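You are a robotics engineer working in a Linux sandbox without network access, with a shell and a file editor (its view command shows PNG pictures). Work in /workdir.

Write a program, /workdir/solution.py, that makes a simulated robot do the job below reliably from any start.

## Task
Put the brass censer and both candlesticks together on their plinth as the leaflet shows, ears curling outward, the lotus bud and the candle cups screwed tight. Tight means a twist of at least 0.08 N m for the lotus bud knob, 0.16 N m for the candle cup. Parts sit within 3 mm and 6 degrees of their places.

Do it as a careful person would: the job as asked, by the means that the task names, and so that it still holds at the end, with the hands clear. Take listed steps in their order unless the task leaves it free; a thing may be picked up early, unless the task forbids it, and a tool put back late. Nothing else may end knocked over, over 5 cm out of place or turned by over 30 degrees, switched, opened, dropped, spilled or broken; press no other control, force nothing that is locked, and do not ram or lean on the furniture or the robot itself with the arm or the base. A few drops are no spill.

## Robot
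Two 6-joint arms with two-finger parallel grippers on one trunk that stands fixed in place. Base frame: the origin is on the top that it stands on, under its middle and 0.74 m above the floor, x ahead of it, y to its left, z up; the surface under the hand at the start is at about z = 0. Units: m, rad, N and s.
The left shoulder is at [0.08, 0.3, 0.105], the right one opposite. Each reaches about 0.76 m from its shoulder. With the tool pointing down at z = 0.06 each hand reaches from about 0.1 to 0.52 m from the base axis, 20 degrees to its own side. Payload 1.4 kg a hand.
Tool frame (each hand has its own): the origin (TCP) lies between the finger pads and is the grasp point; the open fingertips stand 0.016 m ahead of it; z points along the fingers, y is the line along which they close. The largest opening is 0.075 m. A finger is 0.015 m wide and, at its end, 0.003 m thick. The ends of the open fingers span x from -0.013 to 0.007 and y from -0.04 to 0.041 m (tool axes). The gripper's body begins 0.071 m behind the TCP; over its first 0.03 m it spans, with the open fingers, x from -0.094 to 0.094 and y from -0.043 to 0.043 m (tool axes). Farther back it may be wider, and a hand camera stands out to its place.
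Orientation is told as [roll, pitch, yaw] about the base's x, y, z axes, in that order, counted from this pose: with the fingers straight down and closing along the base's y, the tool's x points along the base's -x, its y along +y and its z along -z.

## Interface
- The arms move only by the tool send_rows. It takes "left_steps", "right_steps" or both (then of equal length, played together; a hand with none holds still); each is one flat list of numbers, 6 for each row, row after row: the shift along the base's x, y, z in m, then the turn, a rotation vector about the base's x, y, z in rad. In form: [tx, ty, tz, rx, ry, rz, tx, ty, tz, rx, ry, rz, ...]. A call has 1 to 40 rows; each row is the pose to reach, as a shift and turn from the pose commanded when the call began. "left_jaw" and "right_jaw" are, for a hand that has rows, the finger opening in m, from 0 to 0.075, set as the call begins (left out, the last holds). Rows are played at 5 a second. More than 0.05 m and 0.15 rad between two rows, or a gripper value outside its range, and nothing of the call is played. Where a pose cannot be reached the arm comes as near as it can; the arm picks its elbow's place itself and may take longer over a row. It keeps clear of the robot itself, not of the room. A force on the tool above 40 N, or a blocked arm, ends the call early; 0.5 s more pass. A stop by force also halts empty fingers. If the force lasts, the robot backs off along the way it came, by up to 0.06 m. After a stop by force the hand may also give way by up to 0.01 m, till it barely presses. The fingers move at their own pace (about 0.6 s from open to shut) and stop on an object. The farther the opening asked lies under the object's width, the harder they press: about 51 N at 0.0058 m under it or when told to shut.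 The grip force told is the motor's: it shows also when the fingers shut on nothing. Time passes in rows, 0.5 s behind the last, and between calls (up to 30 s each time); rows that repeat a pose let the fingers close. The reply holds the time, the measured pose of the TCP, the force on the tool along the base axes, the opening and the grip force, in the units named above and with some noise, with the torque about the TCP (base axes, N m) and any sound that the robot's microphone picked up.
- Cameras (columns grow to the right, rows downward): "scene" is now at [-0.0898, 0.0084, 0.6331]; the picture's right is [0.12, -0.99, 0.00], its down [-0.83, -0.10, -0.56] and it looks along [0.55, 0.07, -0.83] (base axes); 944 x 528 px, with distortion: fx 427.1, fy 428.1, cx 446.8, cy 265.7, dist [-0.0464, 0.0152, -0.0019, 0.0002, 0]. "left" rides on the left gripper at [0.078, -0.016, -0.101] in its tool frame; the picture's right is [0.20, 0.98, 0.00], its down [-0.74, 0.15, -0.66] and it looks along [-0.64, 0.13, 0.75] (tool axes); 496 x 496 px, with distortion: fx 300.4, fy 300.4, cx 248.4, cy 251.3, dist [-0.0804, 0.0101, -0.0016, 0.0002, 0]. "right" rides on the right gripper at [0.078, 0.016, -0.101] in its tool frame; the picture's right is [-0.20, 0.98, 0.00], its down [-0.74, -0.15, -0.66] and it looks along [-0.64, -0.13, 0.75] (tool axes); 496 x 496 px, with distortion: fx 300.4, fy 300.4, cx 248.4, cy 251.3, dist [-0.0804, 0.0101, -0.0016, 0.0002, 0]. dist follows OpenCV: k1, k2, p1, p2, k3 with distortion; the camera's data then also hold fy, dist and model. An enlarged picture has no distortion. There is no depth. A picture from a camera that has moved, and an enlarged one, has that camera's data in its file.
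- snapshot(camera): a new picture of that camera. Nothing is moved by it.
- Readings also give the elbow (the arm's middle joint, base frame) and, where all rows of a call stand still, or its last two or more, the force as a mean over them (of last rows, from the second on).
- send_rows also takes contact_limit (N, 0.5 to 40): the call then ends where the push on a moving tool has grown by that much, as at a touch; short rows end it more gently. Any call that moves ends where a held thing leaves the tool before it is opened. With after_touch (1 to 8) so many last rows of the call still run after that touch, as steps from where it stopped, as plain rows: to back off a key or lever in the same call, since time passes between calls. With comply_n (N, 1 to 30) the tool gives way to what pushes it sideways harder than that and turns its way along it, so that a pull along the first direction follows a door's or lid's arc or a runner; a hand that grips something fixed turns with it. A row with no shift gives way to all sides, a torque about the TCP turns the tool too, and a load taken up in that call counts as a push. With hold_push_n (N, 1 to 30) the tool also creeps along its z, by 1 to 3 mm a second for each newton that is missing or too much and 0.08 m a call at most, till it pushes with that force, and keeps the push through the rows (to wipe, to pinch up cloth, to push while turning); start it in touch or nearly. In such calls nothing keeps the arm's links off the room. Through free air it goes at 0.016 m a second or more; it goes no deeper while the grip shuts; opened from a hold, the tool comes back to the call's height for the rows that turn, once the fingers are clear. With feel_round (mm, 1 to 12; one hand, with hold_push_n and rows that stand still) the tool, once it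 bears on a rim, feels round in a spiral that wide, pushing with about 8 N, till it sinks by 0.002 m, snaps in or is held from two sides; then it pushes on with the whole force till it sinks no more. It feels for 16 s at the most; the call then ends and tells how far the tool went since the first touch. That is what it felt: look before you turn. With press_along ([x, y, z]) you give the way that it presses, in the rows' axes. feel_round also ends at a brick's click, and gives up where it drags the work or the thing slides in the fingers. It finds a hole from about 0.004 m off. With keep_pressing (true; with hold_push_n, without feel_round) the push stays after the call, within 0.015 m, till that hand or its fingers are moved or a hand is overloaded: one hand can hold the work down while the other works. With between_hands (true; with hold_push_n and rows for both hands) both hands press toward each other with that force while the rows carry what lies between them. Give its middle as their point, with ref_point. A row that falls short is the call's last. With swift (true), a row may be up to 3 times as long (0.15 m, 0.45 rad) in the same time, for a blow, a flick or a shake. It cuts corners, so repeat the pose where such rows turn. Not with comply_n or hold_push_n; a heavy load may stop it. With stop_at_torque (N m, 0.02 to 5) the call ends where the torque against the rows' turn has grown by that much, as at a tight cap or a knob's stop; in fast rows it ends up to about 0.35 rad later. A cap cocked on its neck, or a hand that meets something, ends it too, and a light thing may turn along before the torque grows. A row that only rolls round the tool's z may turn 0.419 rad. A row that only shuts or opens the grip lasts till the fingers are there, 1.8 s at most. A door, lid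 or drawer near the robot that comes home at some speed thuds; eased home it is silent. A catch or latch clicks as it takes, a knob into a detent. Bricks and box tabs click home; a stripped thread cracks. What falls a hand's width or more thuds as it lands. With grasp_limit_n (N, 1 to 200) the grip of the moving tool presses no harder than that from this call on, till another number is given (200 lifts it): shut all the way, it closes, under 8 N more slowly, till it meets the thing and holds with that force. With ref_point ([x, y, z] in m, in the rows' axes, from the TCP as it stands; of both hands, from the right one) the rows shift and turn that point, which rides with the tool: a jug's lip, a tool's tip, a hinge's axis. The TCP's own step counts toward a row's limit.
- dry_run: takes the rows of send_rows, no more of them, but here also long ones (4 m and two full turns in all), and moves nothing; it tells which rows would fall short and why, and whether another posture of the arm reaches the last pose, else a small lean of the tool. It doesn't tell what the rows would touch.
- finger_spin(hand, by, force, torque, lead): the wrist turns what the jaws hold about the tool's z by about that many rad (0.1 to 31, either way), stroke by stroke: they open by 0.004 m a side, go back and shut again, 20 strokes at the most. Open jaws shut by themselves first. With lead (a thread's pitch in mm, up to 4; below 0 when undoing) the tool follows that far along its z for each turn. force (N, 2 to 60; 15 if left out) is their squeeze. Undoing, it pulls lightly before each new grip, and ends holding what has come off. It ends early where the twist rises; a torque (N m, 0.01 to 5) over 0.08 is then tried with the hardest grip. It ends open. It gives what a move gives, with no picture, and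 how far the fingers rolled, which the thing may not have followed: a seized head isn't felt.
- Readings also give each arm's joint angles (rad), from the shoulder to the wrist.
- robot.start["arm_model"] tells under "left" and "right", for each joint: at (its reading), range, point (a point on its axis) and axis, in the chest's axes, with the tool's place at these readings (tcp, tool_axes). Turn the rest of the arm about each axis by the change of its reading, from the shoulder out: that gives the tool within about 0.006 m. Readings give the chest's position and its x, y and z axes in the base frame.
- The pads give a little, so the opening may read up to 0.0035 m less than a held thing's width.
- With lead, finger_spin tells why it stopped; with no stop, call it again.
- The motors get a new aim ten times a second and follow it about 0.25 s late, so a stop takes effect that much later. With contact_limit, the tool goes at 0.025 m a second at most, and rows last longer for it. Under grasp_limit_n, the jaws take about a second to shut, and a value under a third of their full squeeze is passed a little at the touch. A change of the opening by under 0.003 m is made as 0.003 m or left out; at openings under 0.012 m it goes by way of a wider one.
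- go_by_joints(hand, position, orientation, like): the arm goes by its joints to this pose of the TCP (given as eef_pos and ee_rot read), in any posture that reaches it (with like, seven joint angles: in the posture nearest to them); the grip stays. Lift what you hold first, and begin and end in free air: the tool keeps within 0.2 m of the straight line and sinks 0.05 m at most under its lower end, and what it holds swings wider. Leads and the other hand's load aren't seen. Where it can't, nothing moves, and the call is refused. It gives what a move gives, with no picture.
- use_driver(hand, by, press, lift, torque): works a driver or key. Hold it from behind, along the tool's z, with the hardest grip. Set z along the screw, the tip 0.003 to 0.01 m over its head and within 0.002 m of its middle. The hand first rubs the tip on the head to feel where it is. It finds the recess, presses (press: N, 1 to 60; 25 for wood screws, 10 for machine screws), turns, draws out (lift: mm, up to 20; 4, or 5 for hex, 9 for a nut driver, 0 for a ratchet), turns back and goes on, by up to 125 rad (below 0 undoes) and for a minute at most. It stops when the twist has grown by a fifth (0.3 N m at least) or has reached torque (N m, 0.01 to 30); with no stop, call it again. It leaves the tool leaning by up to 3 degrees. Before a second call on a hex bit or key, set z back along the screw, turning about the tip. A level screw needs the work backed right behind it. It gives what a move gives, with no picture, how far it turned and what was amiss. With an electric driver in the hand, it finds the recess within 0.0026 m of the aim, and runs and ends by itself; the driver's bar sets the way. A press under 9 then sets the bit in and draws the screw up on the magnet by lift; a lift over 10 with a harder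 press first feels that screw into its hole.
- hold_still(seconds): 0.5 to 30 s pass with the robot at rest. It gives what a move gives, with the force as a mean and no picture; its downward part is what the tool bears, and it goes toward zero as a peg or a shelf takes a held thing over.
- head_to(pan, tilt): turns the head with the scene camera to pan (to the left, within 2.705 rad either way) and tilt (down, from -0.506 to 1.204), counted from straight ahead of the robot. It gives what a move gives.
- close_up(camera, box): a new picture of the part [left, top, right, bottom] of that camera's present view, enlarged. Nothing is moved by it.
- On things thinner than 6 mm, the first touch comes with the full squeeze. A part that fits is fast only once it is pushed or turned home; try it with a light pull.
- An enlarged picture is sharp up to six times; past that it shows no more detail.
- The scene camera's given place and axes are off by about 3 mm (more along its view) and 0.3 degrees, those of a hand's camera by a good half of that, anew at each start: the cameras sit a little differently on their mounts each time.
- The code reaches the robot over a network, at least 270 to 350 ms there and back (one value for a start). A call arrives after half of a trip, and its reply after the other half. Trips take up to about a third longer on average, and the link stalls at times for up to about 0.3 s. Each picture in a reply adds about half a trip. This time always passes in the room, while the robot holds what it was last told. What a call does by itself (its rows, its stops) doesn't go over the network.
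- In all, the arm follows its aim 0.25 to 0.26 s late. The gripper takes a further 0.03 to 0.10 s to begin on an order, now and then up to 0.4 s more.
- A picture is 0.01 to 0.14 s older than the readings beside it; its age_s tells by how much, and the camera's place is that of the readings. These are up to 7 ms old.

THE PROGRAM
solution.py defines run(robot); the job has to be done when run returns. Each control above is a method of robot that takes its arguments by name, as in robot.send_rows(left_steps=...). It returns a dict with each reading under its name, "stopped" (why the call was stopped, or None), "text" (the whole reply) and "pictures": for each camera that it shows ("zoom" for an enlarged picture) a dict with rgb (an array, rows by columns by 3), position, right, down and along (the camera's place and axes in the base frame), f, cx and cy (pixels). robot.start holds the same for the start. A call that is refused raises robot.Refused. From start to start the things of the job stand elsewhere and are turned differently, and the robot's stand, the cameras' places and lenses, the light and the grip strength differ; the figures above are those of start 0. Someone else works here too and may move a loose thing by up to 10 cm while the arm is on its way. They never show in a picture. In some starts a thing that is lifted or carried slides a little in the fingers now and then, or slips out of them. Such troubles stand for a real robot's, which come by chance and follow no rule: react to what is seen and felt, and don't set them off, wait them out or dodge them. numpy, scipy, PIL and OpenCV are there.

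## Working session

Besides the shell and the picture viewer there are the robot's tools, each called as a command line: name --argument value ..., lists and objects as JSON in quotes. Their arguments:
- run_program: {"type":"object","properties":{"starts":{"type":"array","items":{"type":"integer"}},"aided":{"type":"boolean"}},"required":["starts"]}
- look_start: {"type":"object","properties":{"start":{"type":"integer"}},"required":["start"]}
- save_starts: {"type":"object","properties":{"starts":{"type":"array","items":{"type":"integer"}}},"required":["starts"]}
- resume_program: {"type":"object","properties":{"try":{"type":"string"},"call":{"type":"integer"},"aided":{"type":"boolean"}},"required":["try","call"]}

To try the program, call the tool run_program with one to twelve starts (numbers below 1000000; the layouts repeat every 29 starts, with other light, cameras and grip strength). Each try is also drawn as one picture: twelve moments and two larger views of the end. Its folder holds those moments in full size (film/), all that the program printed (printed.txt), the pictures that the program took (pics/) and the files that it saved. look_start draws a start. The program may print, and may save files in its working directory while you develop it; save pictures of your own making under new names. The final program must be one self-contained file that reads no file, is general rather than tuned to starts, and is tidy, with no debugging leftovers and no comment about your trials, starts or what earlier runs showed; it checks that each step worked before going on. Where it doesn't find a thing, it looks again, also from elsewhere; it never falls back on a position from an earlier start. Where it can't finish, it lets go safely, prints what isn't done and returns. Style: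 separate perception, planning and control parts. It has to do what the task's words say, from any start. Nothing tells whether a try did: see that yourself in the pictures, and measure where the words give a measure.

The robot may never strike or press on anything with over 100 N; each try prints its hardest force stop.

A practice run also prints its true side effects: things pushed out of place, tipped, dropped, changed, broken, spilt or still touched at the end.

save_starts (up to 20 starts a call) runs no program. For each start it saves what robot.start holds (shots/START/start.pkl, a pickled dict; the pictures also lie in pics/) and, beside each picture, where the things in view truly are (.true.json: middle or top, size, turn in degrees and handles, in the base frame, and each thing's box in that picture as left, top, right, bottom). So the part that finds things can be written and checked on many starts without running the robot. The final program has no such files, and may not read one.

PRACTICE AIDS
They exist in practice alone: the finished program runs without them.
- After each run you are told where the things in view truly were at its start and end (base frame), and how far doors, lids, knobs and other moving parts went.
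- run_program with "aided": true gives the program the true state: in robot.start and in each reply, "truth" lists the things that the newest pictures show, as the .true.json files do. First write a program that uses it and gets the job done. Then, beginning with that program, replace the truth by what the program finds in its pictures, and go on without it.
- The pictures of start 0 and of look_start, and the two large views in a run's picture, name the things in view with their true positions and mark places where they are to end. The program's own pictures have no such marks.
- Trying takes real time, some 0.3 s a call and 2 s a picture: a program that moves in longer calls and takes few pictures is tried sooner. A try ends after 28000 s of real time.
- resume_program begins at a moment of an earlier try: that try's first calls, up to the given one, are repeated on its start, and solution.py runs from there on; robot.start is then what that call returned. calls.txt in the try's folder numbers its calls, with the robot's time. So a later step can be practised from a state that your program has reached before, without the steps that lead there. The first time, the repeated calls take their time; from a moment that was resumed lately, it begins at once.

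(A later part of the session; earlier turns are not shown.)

```bash
cd /workdir && cat src/30_view.py src/35_fit.py
```

```text
# =============================================================================
# Perception: pictures and calibration
# =============================================================================

def told_pose(picture):
    """The camera's pose as the robot tells it: x right, y down, z along the view."""
    axes = np.c_[picture["right"], picture["down"], picture["along"]]
    return make_pose(Rotation.from_matrix(axes).as_matrix(), picture["position"])


class View:
    """A picture with its lens and the best known pose of its camera."""

    def __init__(self, picture, camera, pose=None, q=None, lag=0.0):
        self.rgb = picture.get("rgb")
        self.camera, self.q, self.lag = camera, q, lag
        self.told = told_pose(picture)
        self.pose = self.told if pose is None else pose
        self.focal = np.array([picture["f"], picture.get("fy", picture["f"])], float)
        self.centre = np.array([picture["cx"], picture["cy"]], float)
        self.distortion = np.array(picture.get("dist", np.zeros(5)), float)
        self.size = np.array(self.rgb.shape[1::-1])
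        self.slopes = {}

    def smooth(self):
        return cv2.GaussianBlur(self.rgb.astype(np.float32), (0, 0), 0.7)

    def pixels(self, points, pose=None):
        """Pixels of points in the base frame; far outside for points behind the camera."""
        local = apply(inverse(self.pose if pose is None else pose), points)
        flat = np.clip(local[..., :2] / np.maximum(local[..., 2:], 1e-3), -3, 3)
        if self.distortion.any():
            k1, k2, p1, p2, k3 = self.distortion
            x, y = flat[..., 0], flat[..., 1]
            r = np.minimum(x * x + y * y, 2.0)
            flat = flat * (1 + r * (k1 + r * (k2 + r * k3)))[..., None] + np.stack(
                [2 * p1 * x * y + p2 * (r + 2 * x * x), p1 * (r + 2 * y * y) + 2 * p2 * x * y], -1)
        return np.where(local[..., 2:] > 1e-3, flat * self.focal + self.centre, -1e4)

    def inside(self, pixels, border=0):
        return ((pixels >= border) & (pixels <= self.size - 1 - border)).all(-1)

    def flatten(self, pixels):
        """Pixels as undistorted points on the plane z = 1 of the camera."""
        flat = (np.asarray(pixels, float).reshape(-1, 1, 2) - self.centre) / self.focal
        return cv2.undistortPointsIter(flat, np.eye(3), self.distortion, None, None, (3, 30, 1e-9))[:, 0]

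    def rays(self, pixels):
        flat = self.flatten(pixels)
        return unit(np.c_[flat, np.ones(len(flat))]) @ self.pose[:3, :3].T

    def on_level(self, pixels, height=0.0):
        """Where the rays through pixels meet the level plane at height."""
        rays, eye = self.rays(pixels), self.pose[:3, 3]
        return eye + rays * ((height - eye[2]) / np.minimum(rays[:, 2], -1e-3))[:, None]


def find_features(view, mask):
    grey = cv2.cvtColor(view.rgb, cv2.COLOR_RGB2GRAY)
    finder = cv2.SIFT_create(1200, contrastThreshold=0.012, enable_precise_upscale=True)
    points, codes = finder.detectAndCompute(grey, mask)
    if len(points) < 2:
        return np.zeros((0, 2)), np.zeros((0, 128), np.float32)
    return view.flatten([p.pt for p in points]), np.sqrt(codes / codes.sum(1, keepdims=True))


def match_features(first, second):
    """Index pairs of features that look alike and fit one two-view geometry."""
    if min(len(first[0]), len(second[0])) < 12:
        return []
    likeness = first[1] @ second[1].T
    index, best = np.arange(len(likeness)), likeness.argmax(1)
    top = likeness[index, best]
    mutual = top >= likeness.max(0)[best]
    likeness[index, best] = 0
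    good = index[mutual & (1 - top < 0.55 * (1 - likeness.max(1)))]
    if len(good) < 12:
        return []
    _, kept = cv2.findEssentialMat(first[0][good], second[0][best[good]], np.eye(3), cv2.RANSAC, 0.99, 0.003, 200)
    if kept is None or kept.sum() < 12:
        return []
    good = good[kept[:, 0] > 0]
    return list(zip(good, best[good]))


def track_features(views, masks):
    """Features seen in three or more views: first guesses of their places, and their sightings."""
    features = [find_features(view, mask) for view, mask in zip(views, masks)]
    parent = {}

    def root(node):
        while parent.setdefault(node, node) != node:
            parent[node] = node = parent[parent[node]]
        return node

    for i, j in itertools.combinations(range(len(views)), 2):
        if views[i].pose[:3, 2] @ views[j].pose[:3, 2] > 0.4:
            for a, b in match_features(features[i], features[j]):
                first, second = root((i, a)), root((j, b))
                parent[first] = second
    tracks = {}
    for node in list(parent):
        tracks.setdefault(root(node), []).append(node)
    places, sightings = [], []
    for track in tracks.values():
        if len(track) < 3 or len({i for i, _ in track}) < len(track):
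            continue
        eyes = np.array([views[i].pose[:3, 3] for i, _ in track])
        rays = unit(np.array([views[i].pose[:3, :3] @ np.r_[features[i][0][k], 1] for i, k in track]))
        across = np.eye(3) - rays[:, :, None] * rays[:, None, :]
        place = np.linalg.solve(across.sum(0) + 1e-3 * np.eye(3),
                                np.einsum("nij,nj->i", across, eyes) + 1e-3 * (eyes[0] + rays[0]))
        if ((place - eyes) * rays).sum(1).min() < 0.15:
            place = eyes[0] + 3 * rays[0]
        sightings += [(i, len(places), *features[i][0][k]) for i, k in track]
        places.append(place)
    return np.array(places), np.array(sightings)


class Rig:
    """Turns told camera poses into true ones, once calibrated from overlapping pictures."""

    JOINT_SCATTER = np.array([0.06, 0.015, 0.015, 0.03, 0.04, 0.04]) * DEG
    HEAD_SPREAD = np.r_[3 * MM, 3 * MM, 6 * MM, [0.3 * DEG] * 3]

    def __init__(self, start):
        self.arms = {side: Arm(side) for side in SIDES}
        self.told_mounts = {}
        for side in SIDES:
            model = start["arm_model"][side]
            axes = Rotation.from_matrix(np.array(model["tool_axes"]).T).as_matrix()
            tool = make_pose(axes, start[side + "_eef_pos"])
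            self.told_mounts[side] = inverse(tool) @ told_pose(start["pictures"][side])
        self.mounts = dict(self.told_mounts)
        self.head_error = np.zeros(6)
        self.levelling = np.eye(4)
        self.landmarks = np.zeros((0, 3))

    def view(self, picture, camera, lag=0.0, payload=0.0):
        view = View(picture, camera, lag=lag)
        if camera != "scene":
            view.q = self.arms[camera].backward(view.told @ inverse(self.told_mounts[camera]))
        view.pose = self.camera_pose(view, payload)
        return view

    def camera_pose(self, view, payload=0.0):
        if view.camera == "scene":
            return self.levelling @ view.told @ nudge(np.eye(4), self.head_error)
        return self.arms[view.camera].true_pose(view.q, view.lag, payload) @ self.mounts[view.camera]

    def scatter(self, view):
        """Covariance of a camera's true pose about the calibrated one."""
        floor = np.diag(np.r_[[0.15 * MM] * 3, [0.02 * DEG] * 3] ** 2)
        if view.camera == "scene":
            return floor
        steps = self.arms[view.camera].jacobian(view.q, view.pose[:3, 3]) * self.JOINT_SCATTER
        return floor + steps @ steps.T

    def move_frame(self, change):
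        """Carries the whole calibration into a corrected base frame."""
        self.levelling = change @ self.levelling
        self.landmarks = apply(change, self.landmarks)
        for arm in self.arms.values():
            errors = arm.errors.copy()
            errors[:6] = difference(change @ arm.true_links[0], arm.links[0])
            arm.set_errors(errors)

    def model_terms(self, views, poses):
        """Normal equations that tie the cameras' poses to the arms' and head's errors."""
        count, per_arm = 6 * len(views), len(Arm.ERROR_MEAN)
        slots = {"left": slice(count, count + per_arm), "right": slice(count + per_arm, count + 2 * per_arm),
                 "scene": slice(count + 2 * per_arm, None)}
        leeway = np.r_[Arm.error_spread(), Arm.error_spread(), self.HEAD_SPREAD]
        away = np.r_[np.concatenate([self.arms[s].errors - Arm.ERROR_MEAN for s in SIDES]), self.head_error]
        normal = np.diag(np.r_[np.zeros(count), leeway ** -2.0])
        slope = np.r_[np.zeros(count), away / leeway ** 2]
        for i, (view, pose) in enumerate(zip(views, poses)):
            view.pose = self.camera_pose(view)
            rows = np.zeros((6, len(slope)))
            rows[:, 6 * i:6 * i + 6] = np.eye(6)
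            if view.camera == "scene":
                rows[:, slots["scene"]] = -np.kron(np.eye(2), view.told[:3, :3])
            else:
                arm = self.arms[view.camera]
                rows[:, slots[view.camera]] = -arm.error_jacobian(view.q, view.lag, view.pose[:3, 3])
            used = np.flatnonzero(rows.any(0))
            weighted = rows[:, used].T @ np.linalg.inv(self.scatter(view))
            normal[np.ix_(used, used)] += weighted @ rows[:, used]
            slope[used] += weighted @ difference(pose, view.pose)
        return normal, slope, slots

    def calibrate(self, views, masks):
        """Bundle adjustment. Returns how many sightings fit in each view."""
        places, sightings = track_features(views, masks)
        if len(places) < 50:
            return np.zeros(len(views), int)
        seen_by, seen, flat = sightings[:, 0].astype(int), sightings[:, 1].astype(int), sightings[:, 2:]
        focal = np.array([view.focal[0] for view in views])[seen_by]
        poses, count = np.array([view.pose for view in views]), 6 * len(views)
        rows = np.arange(2 * len(seen))
        for step in range(24):
            reach = places[seen] - poses[seen_by, :3, 3]
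            local = np.einsum("nij,ni->nj", poses[seen_by, :3, :3], reach)
            depth = np.maximum(local[:, 2:], 0.03)
            residual = (local[:, :2] / depth - flat) * focal[:, None]
            miss, tolerance = norm(residual), max(0.5, 30 * 0.7 ** step)
            weight = (local[:, 2] > 0.03) / np.sqrt(1 + (miss / tolerance) ** 2) / max(0.5, tolerance / 3)
            lens = np.concatenate([np.tile(np.eye(2), (len(seen), 1, 1)), -(local[:, :2] / depth)[..., None]], 2)
            by_place = np.einsum("nak,njk->naj", lens * (focal * weight / depth[:, 0])[:, None, None],
                                 poses[seen_by, :3, :3])
            by_camera = np.concatenate([-by_place, np.cross(by_place, reach[:, None])], 2)
            cameras, points = (
                sparse.csr_matrix((block.ravel(), (rows.repeat(width), (width * index.repeat(2)[:, None]
                                                                       + np.arange(width)).ravel())),
                                  shape=(len(rows), width * total))
                for block, index, width, total in ((by_camera, seen_by, 6, len(views)),
                                                   (by_place, seen, 3, len(places))))
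            residual = (residual * weight[:, None]).ravel()
            blocks = np.eye(3) * (30 / np.maximum(norm(places), 0.5) ** 2)[:, None, None]
            np.add.at(blocks, seen, np.einsum("nai,naj->nij", by_place, by_place))
            solved = sparse.bsr_matrix((np.linalg.inv(blocks), np.arange(len(places)), np.arange(len(places) + 1)))
            coupling, pull = cameras.T @ points, points.T @ residual
            normal, slope, slots = self.model_terms(views, poses)
            normal[:count, :count] += (cameras.T @ cameras - coupling @ solved @ coupling.T).toarray()
            slope[:count] += cameras.T @ residual - coupling @ (solved @ pull)
            change = -np.linalg.solve(normal, slope)
            places -= (solved @ (pull + coupling.T @ change[:count])).reshape(-1, 3)
            poses = np.array([nudge(pose, c) for pose, c in zip(poses, change[:count].reshape(-1, 6))])
            self.head_error = self.head_error + change[slots["scene"]]
            for side, arm in self.arms.items():
                arm.set_errors(arm.errors + change[slots[side]])
        for view, pose in zip(views, poses):
            view.pose = pose
        self.landmarks = places[np.bincount(seen[miss < 1], minlength=len(places)) >= 4]
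        return np.bincount(seen_by[miss < 1], minlength=len(views))


# =============================================================================
# Perception: fitting shapes to outlines
# =============================================================================

def spread(*values):
    """A pose covariance from spreads in mm (x, y, z) and degrees (about x, y, z)."""
    return np.diag((np.array(values, float) * np.repeat([MM, DEG], 3)) ** 2)


def doubt_at(doubt, frame, point):
    """A covariance given in a frame's axes about its origin, as one in the base's axes about point."""
    carry = np.kron(np.eye(2), frame[:3, :3])
    carry[:3, 3:] = np.cross(frame[:3, :3].T, point - frame[:3, 3]).T
    return carry @ doubt @ carry.T


class Body:
    """A shape at a pose, with the covariance of that pose."""

    def __init__(self, shape, pose, doubt=None):
        self.shape, self.pose, self.doubt = shape, pose, doubt
        self.support = 0.0

    @property
    def middle(self):
        return apply(self.pose, self.shape.middle)

    @property
    def box(self):
        return apply(self.pose, self.shape.box)


def tint(rgb, look):
    """How much colours lean toward a material: about 1 on it, 0 on the table."""
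    red, green, blue = (rgb[..., i].astype(np.float32) for i in range(3))
    if look == "brass":
        return np.clip((np.minimum(green, 1.1 * red) - blue) / (green + blue + 16) / 0.3, 0, 1.3)
    if look == "wood":
        return np.clip((red - np.minimum(green, blue)) / (red + blue + 16) / 0.12 + 0.4, 0, 1.3)
    return np.zeros_like(red)


def hulls_of(view, body):
    """For each piece: its corners on the picture's hull, in order, and their pixels."""
    pixels, first, hulls = view.pixels(apply(body.pose, body.shape.corners)), 0, []
    for piece in body.shape.pieces:
        own = pixels[first:first + len(piece.corners)]
        first += len(own)
        order = cv2.convexHull(own.astype(np.float32), returnPoints=False)[:, 0] if own.min() > -9e3 else []
        hulls.append((order, own[order]))
    return hulls


def paint(mask, hulls):
    for _, pixels in hulls:
        if len(pixels) > 2:
            cv2.fillConvexPoly(mask, np.round(pixels * 16).astype(np.int32), 1, shift=4)
    return mask


def silhouette(view, bodies):
    mask = np.zeros(view.size[::-1], np.uint8)
    for body in bodies:
        pixels = view.pixels(body.box)
        if (pixels.max(0) > 0).all() and (pixels.min(0) < view.size).all():
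            paint(mask, hulls_of(view, body))
    return mask


def hidden(eye, points, bodies, margin=0.0):
    """Which points have one of the bodies, grown by margin, between them and the eye."""
    out = np.zeros(len(points), bool)
    for body in bodies:
        back = inverse(body.pose)
        start = apply(back, eye)
        ways = apply(back, points) - start
        along = np.clip((body.shape.middle - start) @ ways.T / (ways ** 2).sum(1), 0, 1)
        near = np.flatnonzero(norm(start + along[:, None] * ways - body.shape.middle) < body.shape.radius + margin)
        for piece in body.shape.pieces if len(near) else ():
            height, rate = piece.planes[:, :3] @ start + piece.planes[:, 3] - margin, ways[near] @ piece.planes[:, :3].T
            cross = -height / np.where(abs(rate) < 1e-12, 1e-12, rate)
            enter = np.where(rate <= -1e-12, cross, 0.1).max(1)
            out[near] |= np.maximum(enter, 0.1) < np.minimum(np.where(rate > -1e-12, cross, 1).min(1), 0.985)
    return out


class Outline:
    """Points on the visible outer outline of a body in a view, with their outward normals."""

    def __init__(self, view, body, others=(), count=220):
        hulls = hulls_of(view, body)
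        extent = np.ptp(np.clip(view.pixels(body.box), 0, view.size), axis=0).sum()
        gap = max(1.0, 2 * extent / count)
        columns = []
        for piece, (order, pixels) in zip(body.shape.pieces, hulls):
            if piece.give is None or len(order) < 3:
                continue
            sides = np.roll(pixels, -1, 0) - pixels
            run = np.r_[0, np.cumsum(norm(sides))]
            marks = np.arange(gap * (0.37 * len(columns) % 1), run[-1], gap)
            edge = np.minimum(np.searchsorted(run, marks, "right") - 1, len(order) - 1)
            start, end = order[edge], np.roll(order, -1)[edge]
            share = ((marks - run[edge]) / np.maximum(norm(sides)[edge], 1e-9))[:, None]
            normals = unit(sides[edge])[:, ::-1] * [1, -1]
            normals *= np.sign(((pixels[edge] - pixels.mean(0)) * normals).sum(1))[:, None]
            grazing = piece.round & (piece.corners[start, 2] != piece.corners[end, 2])
            columns.append((piece.corners[start] * (1 - share) + piece.corners[end] * share, normals,
                            np.maximum(piece.give, 0.012 * grazing), np.full(len(marks), piece.look)))
        if not columns:
            columns = [(np.zeros((0, 3)), np.zeros((0, 2)), np.zeros(0), np.zeros(0, str))]
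        points, normals, give, looks = (np.concatenate(c) for c in zip(*columns))
        places = apply(body.pose, points)
        pixels = view.pixels(places)
        own = paint(np.zeros(view.size[::-1], np.uint8), hulls)
        alike = silhouette(view, [o for o in others if o.shape.pieces[0].look == body.shape.pieces[0].look])

        def covered(mask, distance):
            spot = np.clip(np.round(pixels + distance * normals).astype(int), 0, view.size - 1)
            return mask[spot[:, 1], spot[:, 0]] > 0

        keep = view.inside(pixels, 3) & ~covered(own, 1.6) & ~covered(own, 3.5)
        self.whole = max(keep.sum(), 1)
        keep &= ~covered(alike, 0) & ~covered(alike, 4)
        keep[keep] = ~hidden(view.pose[:3, 3], places[keep], others, 0.7 * MM)
        self.points, self.normals, self.give, self.looks = points[keep], normals[keep], give[keep], looks[keep]
        self.pixels, self.area = pixels[keep], own
        self.scale = view.focal[0] / max(norm(body.middle - view.pose[:3, 3]), 0.05)

    def __len__(self):
        return len(self.points)


def tint_slopes(view, look, shrink):
    """Gradient of the tint, in a picture made smaller by shrink; its length is at most 1."""
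    key = look, shrink
    if key not in view.slopes:
        small = view.rgb if shrink == 1 else cv2.resize(view.rgb, None, fx=1 / shrink, fy=1 / shrink,
                                                        interpolation=cv2.INTER_AREA)
        level = cv2.GaussianBlur(np.minimum(tint(small, look), 1), (0, 0), 1.0)
        slope = np.dstack([cv2.Sobel(level, cv2.CV_32F, 1, 0), cv2.Sobel(level, cv2.CV_32F, 0, 1)]) / 8
        view.slopes[key] = slope / np.sqrt((slope ** 2).sum(2, keepdims=True) + 0.1 ** 2)
    return view.slopes[key]


def best_shift(view, outline, reach, shrink=None):
    """The shift in pixels, within reach, that lays an outline best on the picture, and its score."""
    look = outline.looks[0]
    shrink = shrink or max(1, int(round(reach / 12)), int(outline.scale / 1500))
    slopes, used = tint_slopes(view, look, shrink), outline.looks == look
    steps = np.arange(-int(reach / shrink) - 1, int(reach / shrink) + 2)
    spots = np.round((outline.pixels[used] + 0.5) / shrink - 0.5).astype(int)
    columns = np.clip(spots[:, :1] + steps, 0, slopes.shape[1] - 1)
    rows = np.clip(spots[:, 1:] + steps, 0, slopes.shape[0] - 1)
    facing = -np.einsum("nrck,nk->nrc", slopes[rows[:, :, None], columns[:, None, :]],
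                        outline.normals[used].astype(np.float32))
    score = (np.maximum(facing, 0) ** 2).mean(0)
    score *= 1 - 0.1 * (steps[:, None] ** 2 + steps ** 2) / steps[-1] ** 2
    row, column = np.unravel_index(score.argmax(), score.shape)
    return np.array([steps[column], steps[row]]) * float(shrink), float(score.max())


def edges_near(view, outline, reach):
    """For each outline point, the likeliest edges along its normal: offsets (px) and weights."""
    offsets = np.arange(-reach - 5, reach + 5.1, 0.5, dtype=np.float32)
    line = outline.pixels[:, None] + offsets[:, None] * outline.normals[:, None]
    sideways = outline.normals[:, None, ::-1] * [1, -1]
    colours = sum(cv2.remap(view.smooth, (line + s * sideways).astype(np.float32), None, cv2.INTER_LINEAR,
                            borderMode=cv2.BORDER_REPLICATE) for s in (-1.2, 0, 1.2)) / 3
    level = np.zeros(colours.shape[:2], np.float32)
    for look in set(outline.looks):
        level[outline.looks == look] = np.minimum(tint(colours[outline.looks == look], look), 1)
    slope = norm(colours[:, 4:] - colours[:, :-4])[:, 7:-7]
    left, here, right = slope[:, :-2], slope[:, 1:-1], slope[:, 2:]
    inner = np.maximum(level[:, :-20], level[:, 5:-15])
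    outer = np.minimum(level[:, 15:-5], level[:, 20:])
    sense = np.clip(0.25 + 1.5 * (inner - outer), 0.03, 1) * np.clip(1.25 - outer, 0.1, 1)
    sense[outline.looks == "steel"] = 0.6
    contrast = here / (colours[:, 10:-10].mean(2) + 40)
    weight = sense * contrast ** 2 / (contrast ** 2 + 0.06 ** 2) * (here >= left) * (here > right)
    place = offsets[10:-10] + 0.25 * (left - right) / np.minimum(left - 2 * here + right, -1e-6)
    best = np.argsort(-weight, 1)[:, :3]
    weight = np.take_along_axis(weight, best, 1)
    return np.where(weight > 0, np.take_along_axis(place, best, 1), 0), weight


def fit_bodies(bodies, views, others=(), loose=None, reach=0.004):
    """Moves bodies so that their outlines lie on the pictures' edges, within their doubts.

    loose gives each view's pose covariance. reach is how far off a body may be.
    Sets each body's pose, doubt, and support (the share of its outline that was found).
    """
    loose = loose or [spread(0.3, 0.3, 0.3, 0.04, 0.04, 0.04)] * len(views)
    things = list(bodies) + list(views)
    priors = [thing.pose for thing in things]
    pairs = list(itertools.product(range(len(views)), range(len(bodies))))
    posed = 6 * len(things)
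    stiffness = block_diag(*[np.linalg.inv(c) for c in [b.doubt for b in bodies] + list(loose)],
                           np.eye(len(views)) / 0.25 ** 2, np.eye(len(pairs)) / 1.2 ** 2)
    extra = np.zeros(len(views) + len(pairs))
    normal, found = stiffness, {}
    for stage, (search, width) in enumerate(((0, 3.0), (6, 2.5), (4, 1.4), (3, 0.9))):
        sets = []
        for pair, (v, b) in enumerate(pairs):
            view, body = views[v], bodies[b]
            outline = Outline(view, body, [o for o in bodies if o is not body] + list(others))
            if len(outline) < 10:
                continue
            grow = max(1.0, outline.scale / 3500)
            if stage == 0:
                move, score = best_shift(view, outline, reach * outline.scale)
                if score < 0.12:
                    continue
                offsets, weights = (outline.normals @ move)[:, None], np.ones((len(outline), 1))
            else:
                offsets, weights = edges_near(view, outline, int(search * grow))
            sets.append((pair, outline, offsets, weights, width * grow))
        for _ in range(2 if stage == 0 else 4):
            away = np.r_[np.concatenate([difference(t.pose, p) for t, p in zip(things, priors)]), extra]
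            normal, slope, found = stiffness.copy(), stiffness @ away, {}
            for pair, outline, offsets, weights, sigma in sets:
                v, b = pairs[pair]
                view, body = views[v], bodies[b]
                places = apply(body.pose, outline.points)
                local = apply(inverse(view.pose), places)
                pull = np.c_[outline.normals, -(outline.normals * local[:, :2]).sum(1) / local[:, 2]]
                pull = (pull * view.focal[0] / local[:, 2:]) @ view.pose[:3, :3].T
                give = outline.give * abs((pull @ body.pose[:3, :3])[:, :2] * outline.points[:, :2]).sum(1)
                bias, swell = v, len(views) + pair
                moved = ((view.pixels(places) - outline.pixels) * outline.normals).sum(1) + extra[bias]
                misses = (moved + give * (extra[swell] - 1))[:, None] - offsets
                widths = np.hypot(sigma, give)[:, None] if stage else np.full((len(outline), 1), 1e3)
                odds = weights * np.exp(-0.5 * (misses / widths) ** 2)
                trust = odds.sum(1) / (odds.sum(1) + 0.12)
                miss = (odds * misses).sum(1) / (odds.sum(1) + 1e-9)
                noise = np.hypot(np.hypot(0.3 if stage else 1.5, 0.08 * MM * outline.scale), 0.8 * give)
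                weight = trust / noise ** 2 * min(1.0, 25 / len(outline))
                rows = np.c_[pull, np.cross(places - body.pose[:3, 3], pull),
                             -pull, -np.cross(places - view.pose[:3, 3], pull), np.ones(len(pull)), give]
                used = np.r_[6 * b + np.arange(6), 6 * (len(bodies) + v) + np.arange(6), posed + bias, posed + swell]
                normal[np.ix_(used, used)] += rows.T @ (rows * weight[:, None])
                slope[used] += rows.T @ (weight * miss)
                found[v, b] = outline, trust, miss
            change = -np.linalg.solve(normal, slope)
            for thing, step in zip(things, change[:posed].reshape(-1, 6)):
                thing.pose = nudge(thing.pose, step)
            extra += change[posed:]
    covariance = np.linalg.inv(normal)
    for b, body in enumerate(bodies):
        trusts = [trust for (_, own), (_, trust, _) in found.items() if own == b]
        body.support = float(np.concatenate(trusts).mean()) if trusts else 0.0
        body.doubt = covariance[6 * b:6 * b + 6, 6 * b:6 * b + 6]
    return found, covariance[:6 * len(bodies), :6 * len(bodies)]
```

```bash
cd /workdir && cat src/50_plan.py src/60_drive.py
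```

```text
# =============================================================================
# Planning
# =============================================================================

FAR = 0.04
LEAST_GAP = 4 * MM
JOINT_MARGIN = 0.04
JAW_ROOM = 18 * MM
BACK_OFF = 45 * MM
HOVER = 10 * MM
JOINT_WEIGHTS = np.array([0.35, 0.3, 0.3, 0.18, 0.15, 0.07])


def opening_for(hold):
    return min(0.075, hold.width + JAW_ROOM)


def gaps_between(movers, bodies):
    """Least distance from moving groups of points to bodies, for each of n cases; FAR at most.

    A mover is (n poses, cluster, allowance). A body's pose is one pose, or one for each case.
    """
    middles = np.array([apply(poses, cluster[0]) for poses, cluster, _ in movers])
    radii = np.array([cluster[1] for _, cluster, _ in movers])[:, None]
    gaps = np.full(middles.shape[1], FAR)
    for body in bodies:
        back = inverse(body.pose)
        local = np.einsum("...ij,...j->...i", back[..., :3, :3], middles) + back[..., :3, 3]
        near = norm(local - np.clip(local, body.shape.low, body.shape.high)) - radii < gaps
        for index in np.flatnonzero(near.any(1)):
            poses, (_, _, points), allowance = movers[index]
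            cases = np.flatnonzero(near[index] & (gaps > 0))
            relative = (back if back.ndim == 2 else back[cases]) @ poses[cases]
            gaps[cases] = np.minimum(gaps[cases], body.shape.distance(apply(relative, points)).min(1) + allowance)
    return gaps


def clearance(arm, q, width, obstacles, held=None, brushed=()):
    """Least gap between the arm (and what it holds) and everything else, for each row of q.

    held is a shape and its pose in the tool's frame. The fingertips may come near brushed bodies.
    """
    frames = arm.frames(q, arm.true_links)
    fingers = [(frames[6] @ shift(y=sign * width / 2), FINGERS[sign].clusters) for sign in (-1, 1)]
    tips = [(poses, clusters[0], 2.5 * MM) for poses, clusters in fingers]
    hand = [(poses, cluster, MM) for poses, clusters in fingers for cluster in clusters[1:]]
    hand += [(frames[6], cluster, -MM) for cluster in PALMS[arm.side].clusters]
    load = [(frames[6] @ held[1], held[0].clusters[0], 0.0)] if held else []
    limbs = [(frames[joint], cluster, -4 * MM) for joint in (1, 2, 3) for cluster in LIMBS[joint].clusters]
    own = [Body(LIMBS[joint], frames[joint]) for joint in (0, 1)]
    gaps = np.minimum(gaps_between(tips + hand + load + limbs, obstacles), gaps_between(tips + hand + load, own))
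    if brushed:
        gaps = np.minimum(gaps, gaps_between(hand, brushed))
    for poses, (middle, radius, points), allowance in tips + hand + load + limbs:
        low = np.flatnonzero(apply(poses, middle)[:, 2] - radius < gaps)
        heights = poses[low, 2, :3] @ points.T + poses[low, 2, 3:]
        gaps[low] = np.minimum(gaps[low], heights.min(1, initial=1) + allowance)
    return gaps


def strain(arm, q, gaps):
    """A cost that grows as gaps get narrow and joints near their ends."""
    margin = arm.margin(q)
    cost = (6 * MM / np.maximum(gaps, MM)) ** 2 + 0.04 / np.maximum(margin, 0.01) + 0.1 * q[..., 5] ** 2
    return np.where((gaps >= LEAST_GAP) & (margin >= JOINT_MARGIN), cost, np.inf)


def work_costs(arm, tools, hold, rise, thing, obstacles, brushed):
    """Cost of taking or leaving a thing with each tool pose; inf where it can't be done.

    The shut hand goes straight up by rise, and the open hand backs off along its fingers.
    """
    opened = opening_for(hold)
    stages = [(tools, opened), (shift(z=rise) @ tools, hold.width), (tools @ shift(z=-BACK_OFF), opened),
              (tools @ shift(z=-BACK_OFF / 2), opened)]
    stages += [(shift(z=height) @ tools, hold.width) for height in np.arange(0.02, rise - 0.005, 0.025)]
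    costs = np.where(tools[:, 2, 2] < -0.3, 0.0, np.inf)
    for poses, _ in stages[:3]:
        live = np.flatnonzero(costs < np.inf)
        costs[live[arm.margin(arm.backward(poses[live])) < -0.1]] = np.inf
    for poses, width in stages:
        live = np.flatnonzero(costs < np.inf)
        q = arm.solve(poses[live], rounds=2)
        costs[live[arm.margin(q) < JOINT_MARGIN]] = np.inf
        q, live = q[costs[live] < np.inf], live[costs[live] < np.inf]
        if len(live):
            gaps = clearance(arm, q, width, obstacles, None, brushed + [thing] * (width == opened))
            costs[live] = np.maximum(costs[live], strain(arm, q, gaps))
    return costs


class Spot:
    """A pose that a part is taken from or put at, with what each arm can do there.

    rise is the straight way up from it. brushed are the bodies that it lies in or on.
    With any_turn, every turn of the part that looks the same will do.
    """

    def __init__(self, shape, pose, rise, obstacles, brushed=(), any_turn=False):
        self.shape, self.pose, self.rise, self.any_turn = shape, pose, rise, any_turn
        self.brushed = list(brushed)
        self.obstacles = {side: [b for b in bodies if b not in brushed] for side, bodies in obstacles.items()}
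        self.tables = {}

    def table(self, arm):
        """Cost of each grasp, by hold, lean and azimuth."""
        if arm.side not in self.tables:
            self.tables[arm.side] = np.array([
                hold.cost + work_costs(arm, (self.pose @ grasps).reshape(-1, 4, 4), hold, self.rise,
                                       Body(self.shape, self.pose), self.obstacles[arm.side],
                                       self.brushed).reshape(grasps.shape[:2])
                for hold, grasps in zip(self.shape.holds, self.shape.grasps)])
        return self.tables[arm.side]

    def turns(self):
        """The steps of azimuth by which the part may be turned here."""
        count = len(AZIMUTHS)
        step = max(1, int(round(count * self.shape.period / (2 * np.pi)))) if self.any_turn else count
        return np.arange(0, count, step)


class Move:
    """One arm takes a part at source with a grasp and leaves it at target, turned about its axis by spin."""

    def __init__(self, side, source, target, index, spin, cost):
        self.side, self.source, self.target, self.spin, self.cost = side, source, target, spin, cost
        self.hold, self.lean = source.shape.holds[index[0]], LEANS[index[1]]
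        self.grasp = source.shape.grasps[index]


def best_move(arms, source, target):
    """The cheapest way from one spot to another in one grip; None if there is none."""
    best = None
    for side, arm in arms.items():
        if max(norm(spot.pose[:2, 3] - arm.base[:2]) for spot in (source, target)) > 0.74:
            continue
        if not np.isfinite(source.table(arm)).any():
            continue
        turns = target.turns()
        total = np.array([source.table(arm) + np.roll(target.table(arm), -k, 2) for k in turns])
        total += 0.5 * (LEANS[:, None] - 27 * DEG) ** 2
        k, *index = np.unravel_index(total.argmin(), total.shape)
        if total.min() < (best.cost if best else np.inf):
            best = Move(side, source, target, tuple(index), AZIMUTHS[turns[k]], total.min())
    return best


class Router:
    """Finds a way for one arm through joint space that keeps clear of obstacles."""

    ROUNDS = ((22 * MM, 0, 0), (22 * MM, 50, 0.5), (16 * MM, 60, 1), (11 * MM, 80, 1.5), (7 * MM, 120, 2))

    def __init__(self, arm, start, goal, width, obstacles, held=None):
        self.arm, self.held, self.ends = arm, held, np.array([start, goal])
        self.gaps = lambda q: clearance(arm, q, width, obstacles, held)
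        self.end_gaps, self.end_points = self.gaps(self.ends), arm.forward(self.ends)[:, :3, 3]

    def clear(self, q, wanted):
        """Which postures keep the wanted gap; less will do near the two ends."""
        away = norm(self.arm.forward(q)[:, None, :3, 3] - self.end_points)
        return self.gaps(q) >= np.minimum(wanted, (0.8 * self.end_gaps - MM + 0.15 * away).min(1))

    def clear_lines(self, starts, ends, wanted):
        """Which straight ways are clear; each is tried ever more finely."""
        good, pieces = np.ones(len(starts), bool), 2
        lengths = (abs(ends - starts) * JOINT_WEIGHTS).sum(1)
        while len(live := np.flatnonzero(good & (lengths > 0.007 * pieces))):
            shares = np.arange(1, pieces, 2)[:, None, None] / pieces
            q = starts[live] + shares * (ends - starts)[live]
            good[live] = self.clear(q.reshape(-1, 6), wanted).reshape(q.shape[:2]).all(0)
            pieces *= 2
        return good

    def lengths(self, nodes):
        """Cost of the way between any two postures; tipping a heavy load counts too."""
        lengths = norm((nodes[:, None] - nodes) * JOINT_WEIGHTS) + 0.03
        if self.held:
            downs = (self.arm.forward(nodes) @ self.held[1])[:, 2, :3]
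            tipping = np.minimum(norm(downs - downs[0]), norm(downs - downs[1])) * self.held[0].mass
            lengths += tipping[:, None] + tipping
        return lengths

    def route(self, rng):
        """The corners of the way after its start; None if none is found."""
        nodes, good = self.ends, np.zeros((2, 2), bool)
        for wanted, count, wildness in self.ROUNDS:
            fresh = np.r_[waypoints_between(self.arm, self.ends, count, wildness, rng),
                          waypoints_near(self.arm, self.ends, count // 3, rng)]
            nodes = np.r_[nodes, fresh[self.clear(fresh, wanted)]] if len(fresh) else nodes
            lengths, good = self.lengths(nodes), np.pad(good, (0, len(nodes) - len(good)))
            tried = good | np.eye(len(nodes), dtype=bool)
            for attempt in range(5):
                far, before = dijkstra(sparse.csr_matrix(lengths * good), indices=[0, 1], return_predecessors=True)
                guess = np.where(np.isfinite(far), far, lengths[:2] + 1)
                through = guess[0][:, None] + lengths + guess[1]
                through[tried | (np.isinf(far[0])[:, None] & np.isinf(far[1]))] = np.inf
                order = np.argsort(through, axis=None)[:70]
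                first, second = np.unravel_index(order[through.flat[order] < far[0, 1]], through.shape)
                if attempt == 4 or not len(first):
                    break
                tried[first, second] = tried[second, first] = True
                good[first, second] = good[second, first] = self.clear_lines(nodes[first], nodes[second], wanted)
            if np.isfinite(far[0, 1]):
                route = [before[1, 0]]
                while route[-1] != 1:
                    route.append(before[1, route[-1]])
                return nodes[route]
        return None


def waypoints_near(arm, ends, count, rng):
    """Random postures a little above or behind the ends of a way."""
    tools = arm.forward(ends[rng.integers(0, 2, count)])
    tools[:, :3, 3] += (rng.normal(size=(count, 3)) * 0.015 + np.outer(rng.uniform(0, 0.07, count), UP)
                        - tools[:, :3, 2] * rng.uniform(-0.01, 0.05, (count, 1)))
    q = arm.backward(tools)
    return q[arm.margin(q) > 0.02]


def waypoints_between(arm, ends, count, wildness, rng):
    """Random postures, most of them above the ends of a way or above the way itself."""
    share = np.clip(rng.uniform(-0.7, 1.7, (count * 3, 1)), 0, 1)
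    tools = arm.forward(ends[0] + share * (ends[1] - ends[0]))
    lift = rng.uniform(0.1, 1, count * 3)
    tools[:, 2, 3] += lift * np.maximum(0.2 + 0.12 * wildness - tools[:, 2, 3], 0.1 * wildness)
    outward = tools[:, :2, 3] - arm.base[:2]
    inward = np.maximum(norm(outward) - 0.22, 0) * np.maximum(rng.uniform(-1, 1, count * 3), 0) * min(2 * wildness, 1)
    tools[:, :2, 3] += rng.normal(size=(count * 3, 2)) * 0.03 * wildness - unit(outward) * inward[:, None]
    q = arm.backward(tools)
    q[:, 3] = np.minimum(q[:, 3], JOINT_RANGE[3, 1] - 0.12)
    q[:, 3] -= rng.uniform(0, 0.4 * wildness, count * 3) * rng.integers(0, 2, count * 3)
    return q[arm.margin(q) > 0.08][:count]


# =============================================================================
# Control: moving and looking
# =============================================================================

def eased(count):
    """Fractions of a way in count rows that start and end slowly."""
    return (1 - np.cos(np.pi * np.arange(1, count + 1) / count)) / 2


def line_between(start, end, speed):
    """Poses along a straight way, about speed (m) apart; the last step is a short one."""
    step = difference(end, start)
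    count = int(max(norm(step[:3]) / speed, norm(step[3:]) / min(6 * speed, 0.1))) + 1
    shares = np.r_[(np.arange(count) + 0.6) / count, 1.0]
    return np.array([nudge(start, share * step) for share in shares])


class Driver:
    """Talks to the robot: keeps its readings and commands, moves hands, takes pictures."""

    BACKLASH = 0.0026
    FRICTION = np.array([3, 5, 3, 4, 3, 4]) * 1e-3

    def __init__(self, robot):
        self.robot = robot
        self.rig = Rig(robot.start)
        self.arms = self.rig.arms
        self.readings = robot.start
        self.q = {side: self.arms[side].backward(self.read_pose(side)) for side in SIDES}
        self.command = dict(self.q)
        self.lag = dict.fromkeys(SIDES, 0.0)
        self.payload = dict.fromkeys(SIDES, 0.0)
        self.load_point = {side: np.zeros(3) for side in SIDES}
        self.trim = {side: np.zeros(6) for side in SIDES}
        self.lenses = dict(robot.start["pictures"])

    def read_pose(self, side):
        spin = Rotation.from_euler("xyz", self.readings[side + "_ee_rot"]).as_matrix()
        return make_pose(spin, self.readings[side + "_eef_pos"]) @ FINGERS_DOWN

    def pose(self, side):
        """Where the tool truly is."""
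        return self.arms[side].true_pose(self.q[side], self.lag[side], self.payload[side])

    def width(self, side):
        return self.readings[side + "_width"]

    def call(self, name, passed=None, **arguments):
        reply = getattr(self.robot, name)(**arguments)
        if "left_eef_pos" in reply:
            self.readings = reply
            for side in SIDES:
                q = self.arms[side].backward(self.read_pose(side))
                if np.isnan(q).any():
                    q = np.delete(reply[side + "_joint angles"], 2)
                self.note_angles(side, q, (passed or {}).get(side, []))
        return reply

    def note_angles(self, side, q, passed=()):
        """Keeps new motor angles, and follows the first joint through its backlash."""
        turns = [angle for angle in passed if abs(angle - q[0]) > 0.02]
        for step in np.diff([self.q[side][0], *turns, q[0]]):
            self.lag[side] = float(np.clip(self.lag[side] - step / self.BACKLASH, -1, 1))
        self.q[side] = q

    def play(self, paths, jaws=None, **options):
        """Plays rows of motor angles for one hand or both. Returns why it was stopped, if it was."""
        length = max(len(path) for path in paths.values())
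        paths = {side: np.r_[path, np.tile(path[-1], (length - len(path), 1))] for side, path in paths.items()}
        for first in range(0, length, 40):
            arguments = dict(options)
            for side, path in paths.items():
                origin = self.arms[side].forward(self.command[side])
                rows = [difference(pose, origin) for pose in self.arms[side].forward(path[first:first + 40])]
                arguments[side + "_steps"] = np.ravel(rows).tolist()
                if jaws and side in jaws and first == 0:
                    arguments[side + "_jaw"] = float(jaws[side])
            reply = self.call("send_rows", {s: p[first:first + 40, 0] for s, p in paths.items()}, **arguments)
            for side, path in paths.items():
                self.command[side] = self.q[side] if reply["stopped"] else path[first:first + 40][-1]
                if reply["stopped"]:
                    self.anchor(side)
            if reply["stopped"]:
                return reply["stopped"]
        return None

    def bearing(self, side, q, payload=None):
        """The lead of the motors' aims that bears a payload (kg); a negative one presses down."""
        payload = self.payload[side] if payload is None else payload
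        return self.arms[side].lead(q, self.load_point[side], np.multiply.outer(payload, GRAVITY * UP))

    def exerted(self, side, point):
        """Force and moment about point that the hand exerts, from how far the motors trail their aims."""
        torques = (self.command[side] - self.q[side]) * JOINT_STIFFNESS
        return np.linalg.solve(self.arms[side].jacobian(self.q[side], point).T, torques)

    def rows_through(self, side, waypoints, speed=0.035):
        """Rows of motor aims along a polyline of joint angles."""
        corners = np.r_[[self.q[side]], np.reshape(waypoints, (-1, 6))]
        dense = np.concatenate([np.linspace(a, b, 12, endpoint=False) for a, b in zip(corners, corners[1:])]
                               + [corners[-1:]])
        poses = self.arms[side].forward(dense)
        spins = Rotation.from_matrix(poses[1:, :3, :3] @ np.swapaxes(poses[:-1, :3, :3], 1, 2)).magnitude()
        cost = np.r_[0, np.cumsum(np.maximum(norm(np.diff(poses[:, :3, 3], axis=0)) / speed,
                                             spins / min(0.125, 6 * speed)) + 1e-9)]
        ramp = 0.35 * np.arange(1.0, np.ceil(cost[-1]) + 3)
        pace = np.minimum(1, np.minimum(ramp, ramp[::-1]))
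        marks = np.cumsum(pace) / pace.sum() * cost[-1]
        q = np.array([np.interp(marks, cost, column) for column in dense.T]).T
        self.trim[side] = np.zeros(6)
        return q + self.bearing(side, q)

    def swing(self, side, waypoints, speed=0.035, jaw=None):
        return self.play({side: self.rows_through(side, waypoints, speed)}, None if jaw is None else {side: jaw})

    def rows_along(self, side, poses, payloads):
        """Motor aims for true poses, with load, friction and backlash made up for, and the angles wanted."""
        arm = self.arms[side]
        centred = arm.solve(np.r_[[self.pose(side)], poses], 0.0, self.payload[side])
        if (arm.margin(centred[1:]) < -0.03).any():
            raise Trouble("the arm cannot follow that line")
        senses, last = [np.zeros(6)], centred[0]
        for q in centred[1:]:
            moved = np.clip((q - last) / 0.002, -1, 1)
            senses.append(np.clip(senses[-1] + 2 * moved * (abs(moved) > 0.4), -1, 1))
            last = np.where(abs(moved) > 0.4, q, last)
        senses, q = np.array(senses[1:]), centred[1:]
        q[:, 0] += arm.errors[48] * (senses[:, 0] - self.lag[side] * (1 - abs(senses[:, 0])))
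        return q + self.bearing(side, q, payloads) + self.trim[side] + senses * self.FRICTION, q

    def trace(self, side, poses, learn=0.0, payload=None, ramp=3, jaw=None, **options):
        """Takes the tool through true poses. learn is how much of the miss is trimmed away from now on.

        A new payload is taken up within the first ramp rows, or if ramp is negative within the last.
        """
        payload = self.payload[side] if payload is None else payload
        count = np.arange(1, len(poses) + 1)
        shares = np.clip(count / ramp if ramp > 0 else 1 + (len(poses) - count) / ramp, 0, 1)
        shares[-1] = 1
        rows, wanted = self.rows_along(side, poses, self.payload[side] + shares * (payload - self.payload[side]))
        self.payload[side] = payload
        stopped = self.play({side: rows}, None if jaw is None else {side: jaw}, **options)
        if not stopped:
            self.trim[side] = self.trim[side] + learn * (wanted[-1] - self.q[side])
        return stopped

    def glide(self, side, pose, speed=0.012, learn=0.6, **options):
        """Takes the tool straight to a true pose, by speed (m) a row at most."""
        return self.trace(side, line_between(self.pose(side), pose, speed), learn, **options)

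    def anchor(self, side):
        """Makes the robot's commanded pose equal to the one kept here."""
        pose = self.arms[side].forward(self.command[side])
        angles = Rotation.from_matrix((pose @ FINGERS_DOWN)[:3, :3]).as_euler("xyz")
        self.call("go_by_joints", hand=side, position=pose[:3, 3].tolist(), orientation=angles.tolist(),
                  like=np.insert(self.command[side], 2, 0).tolist())

    def set_jaw(self, side, width, rows=2, **options):
        return self.play({side: np.tile(self.command[side], (rows, 1))}, {side: width}, **options)

    def turn_head(self, pan, tilt):
        self.call("head_to", pan=float(pan), tilt=float(tilt))
        return self.snapshot("scene")

    def snapshot(self, camera):
        self.lenses[camera] = self.call("snapshot", camera=camera)["pictures"][camera]
        return self.view_of(self.lenses[camera], camera)

    def view_of(self, picture, camera):
        if camera != "scene":
            self.note_angles(camera, self.rig.view(picture, camera).q)
        return self.rig.view(picture, camera, self.lag.get(camera, 0.0), self.payload.get(camera, 0.0))

    def wide_view(self, camera):
        """The camera's lens at its present pose, to work out what it would show."""
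        view = self.rig.view(self.lenses[camera], camera)
        if camera != "scene":
            view.pose = self.pose(camera) @ self.rig.mounts[camera]
        return view

    def close_up(self, camera, points, border=0.012):
        """An enlarged picture that holds the points, with a border (m) around them."""
        wide = self.wide_view(camera)
        pixels = wide.pixels(points)
        pixels = pixels[wide.inside(pixels, -40)]
        if not len(pixels):
            return None
        pad = border * wide.focal[0] / norm(np.mean(points, 0) - wide.pose[:3, 3])
        low, high = pixels.min(0) - pad, pixels.max(0) + pad
        half = np.minimum(np.maximum((high - low) / 2, wide.size.min() / 12), wide.size / 2)
        middle = np.clip((low + high) / 2, half, wide.size - half)
        box = np.round(np.r_[middle - half, middle + half]).astype(int).tolist()
        return self.view_of(self.call("close_up", camera=camera, box=box)["pictures"]["zoom"], camera)
```

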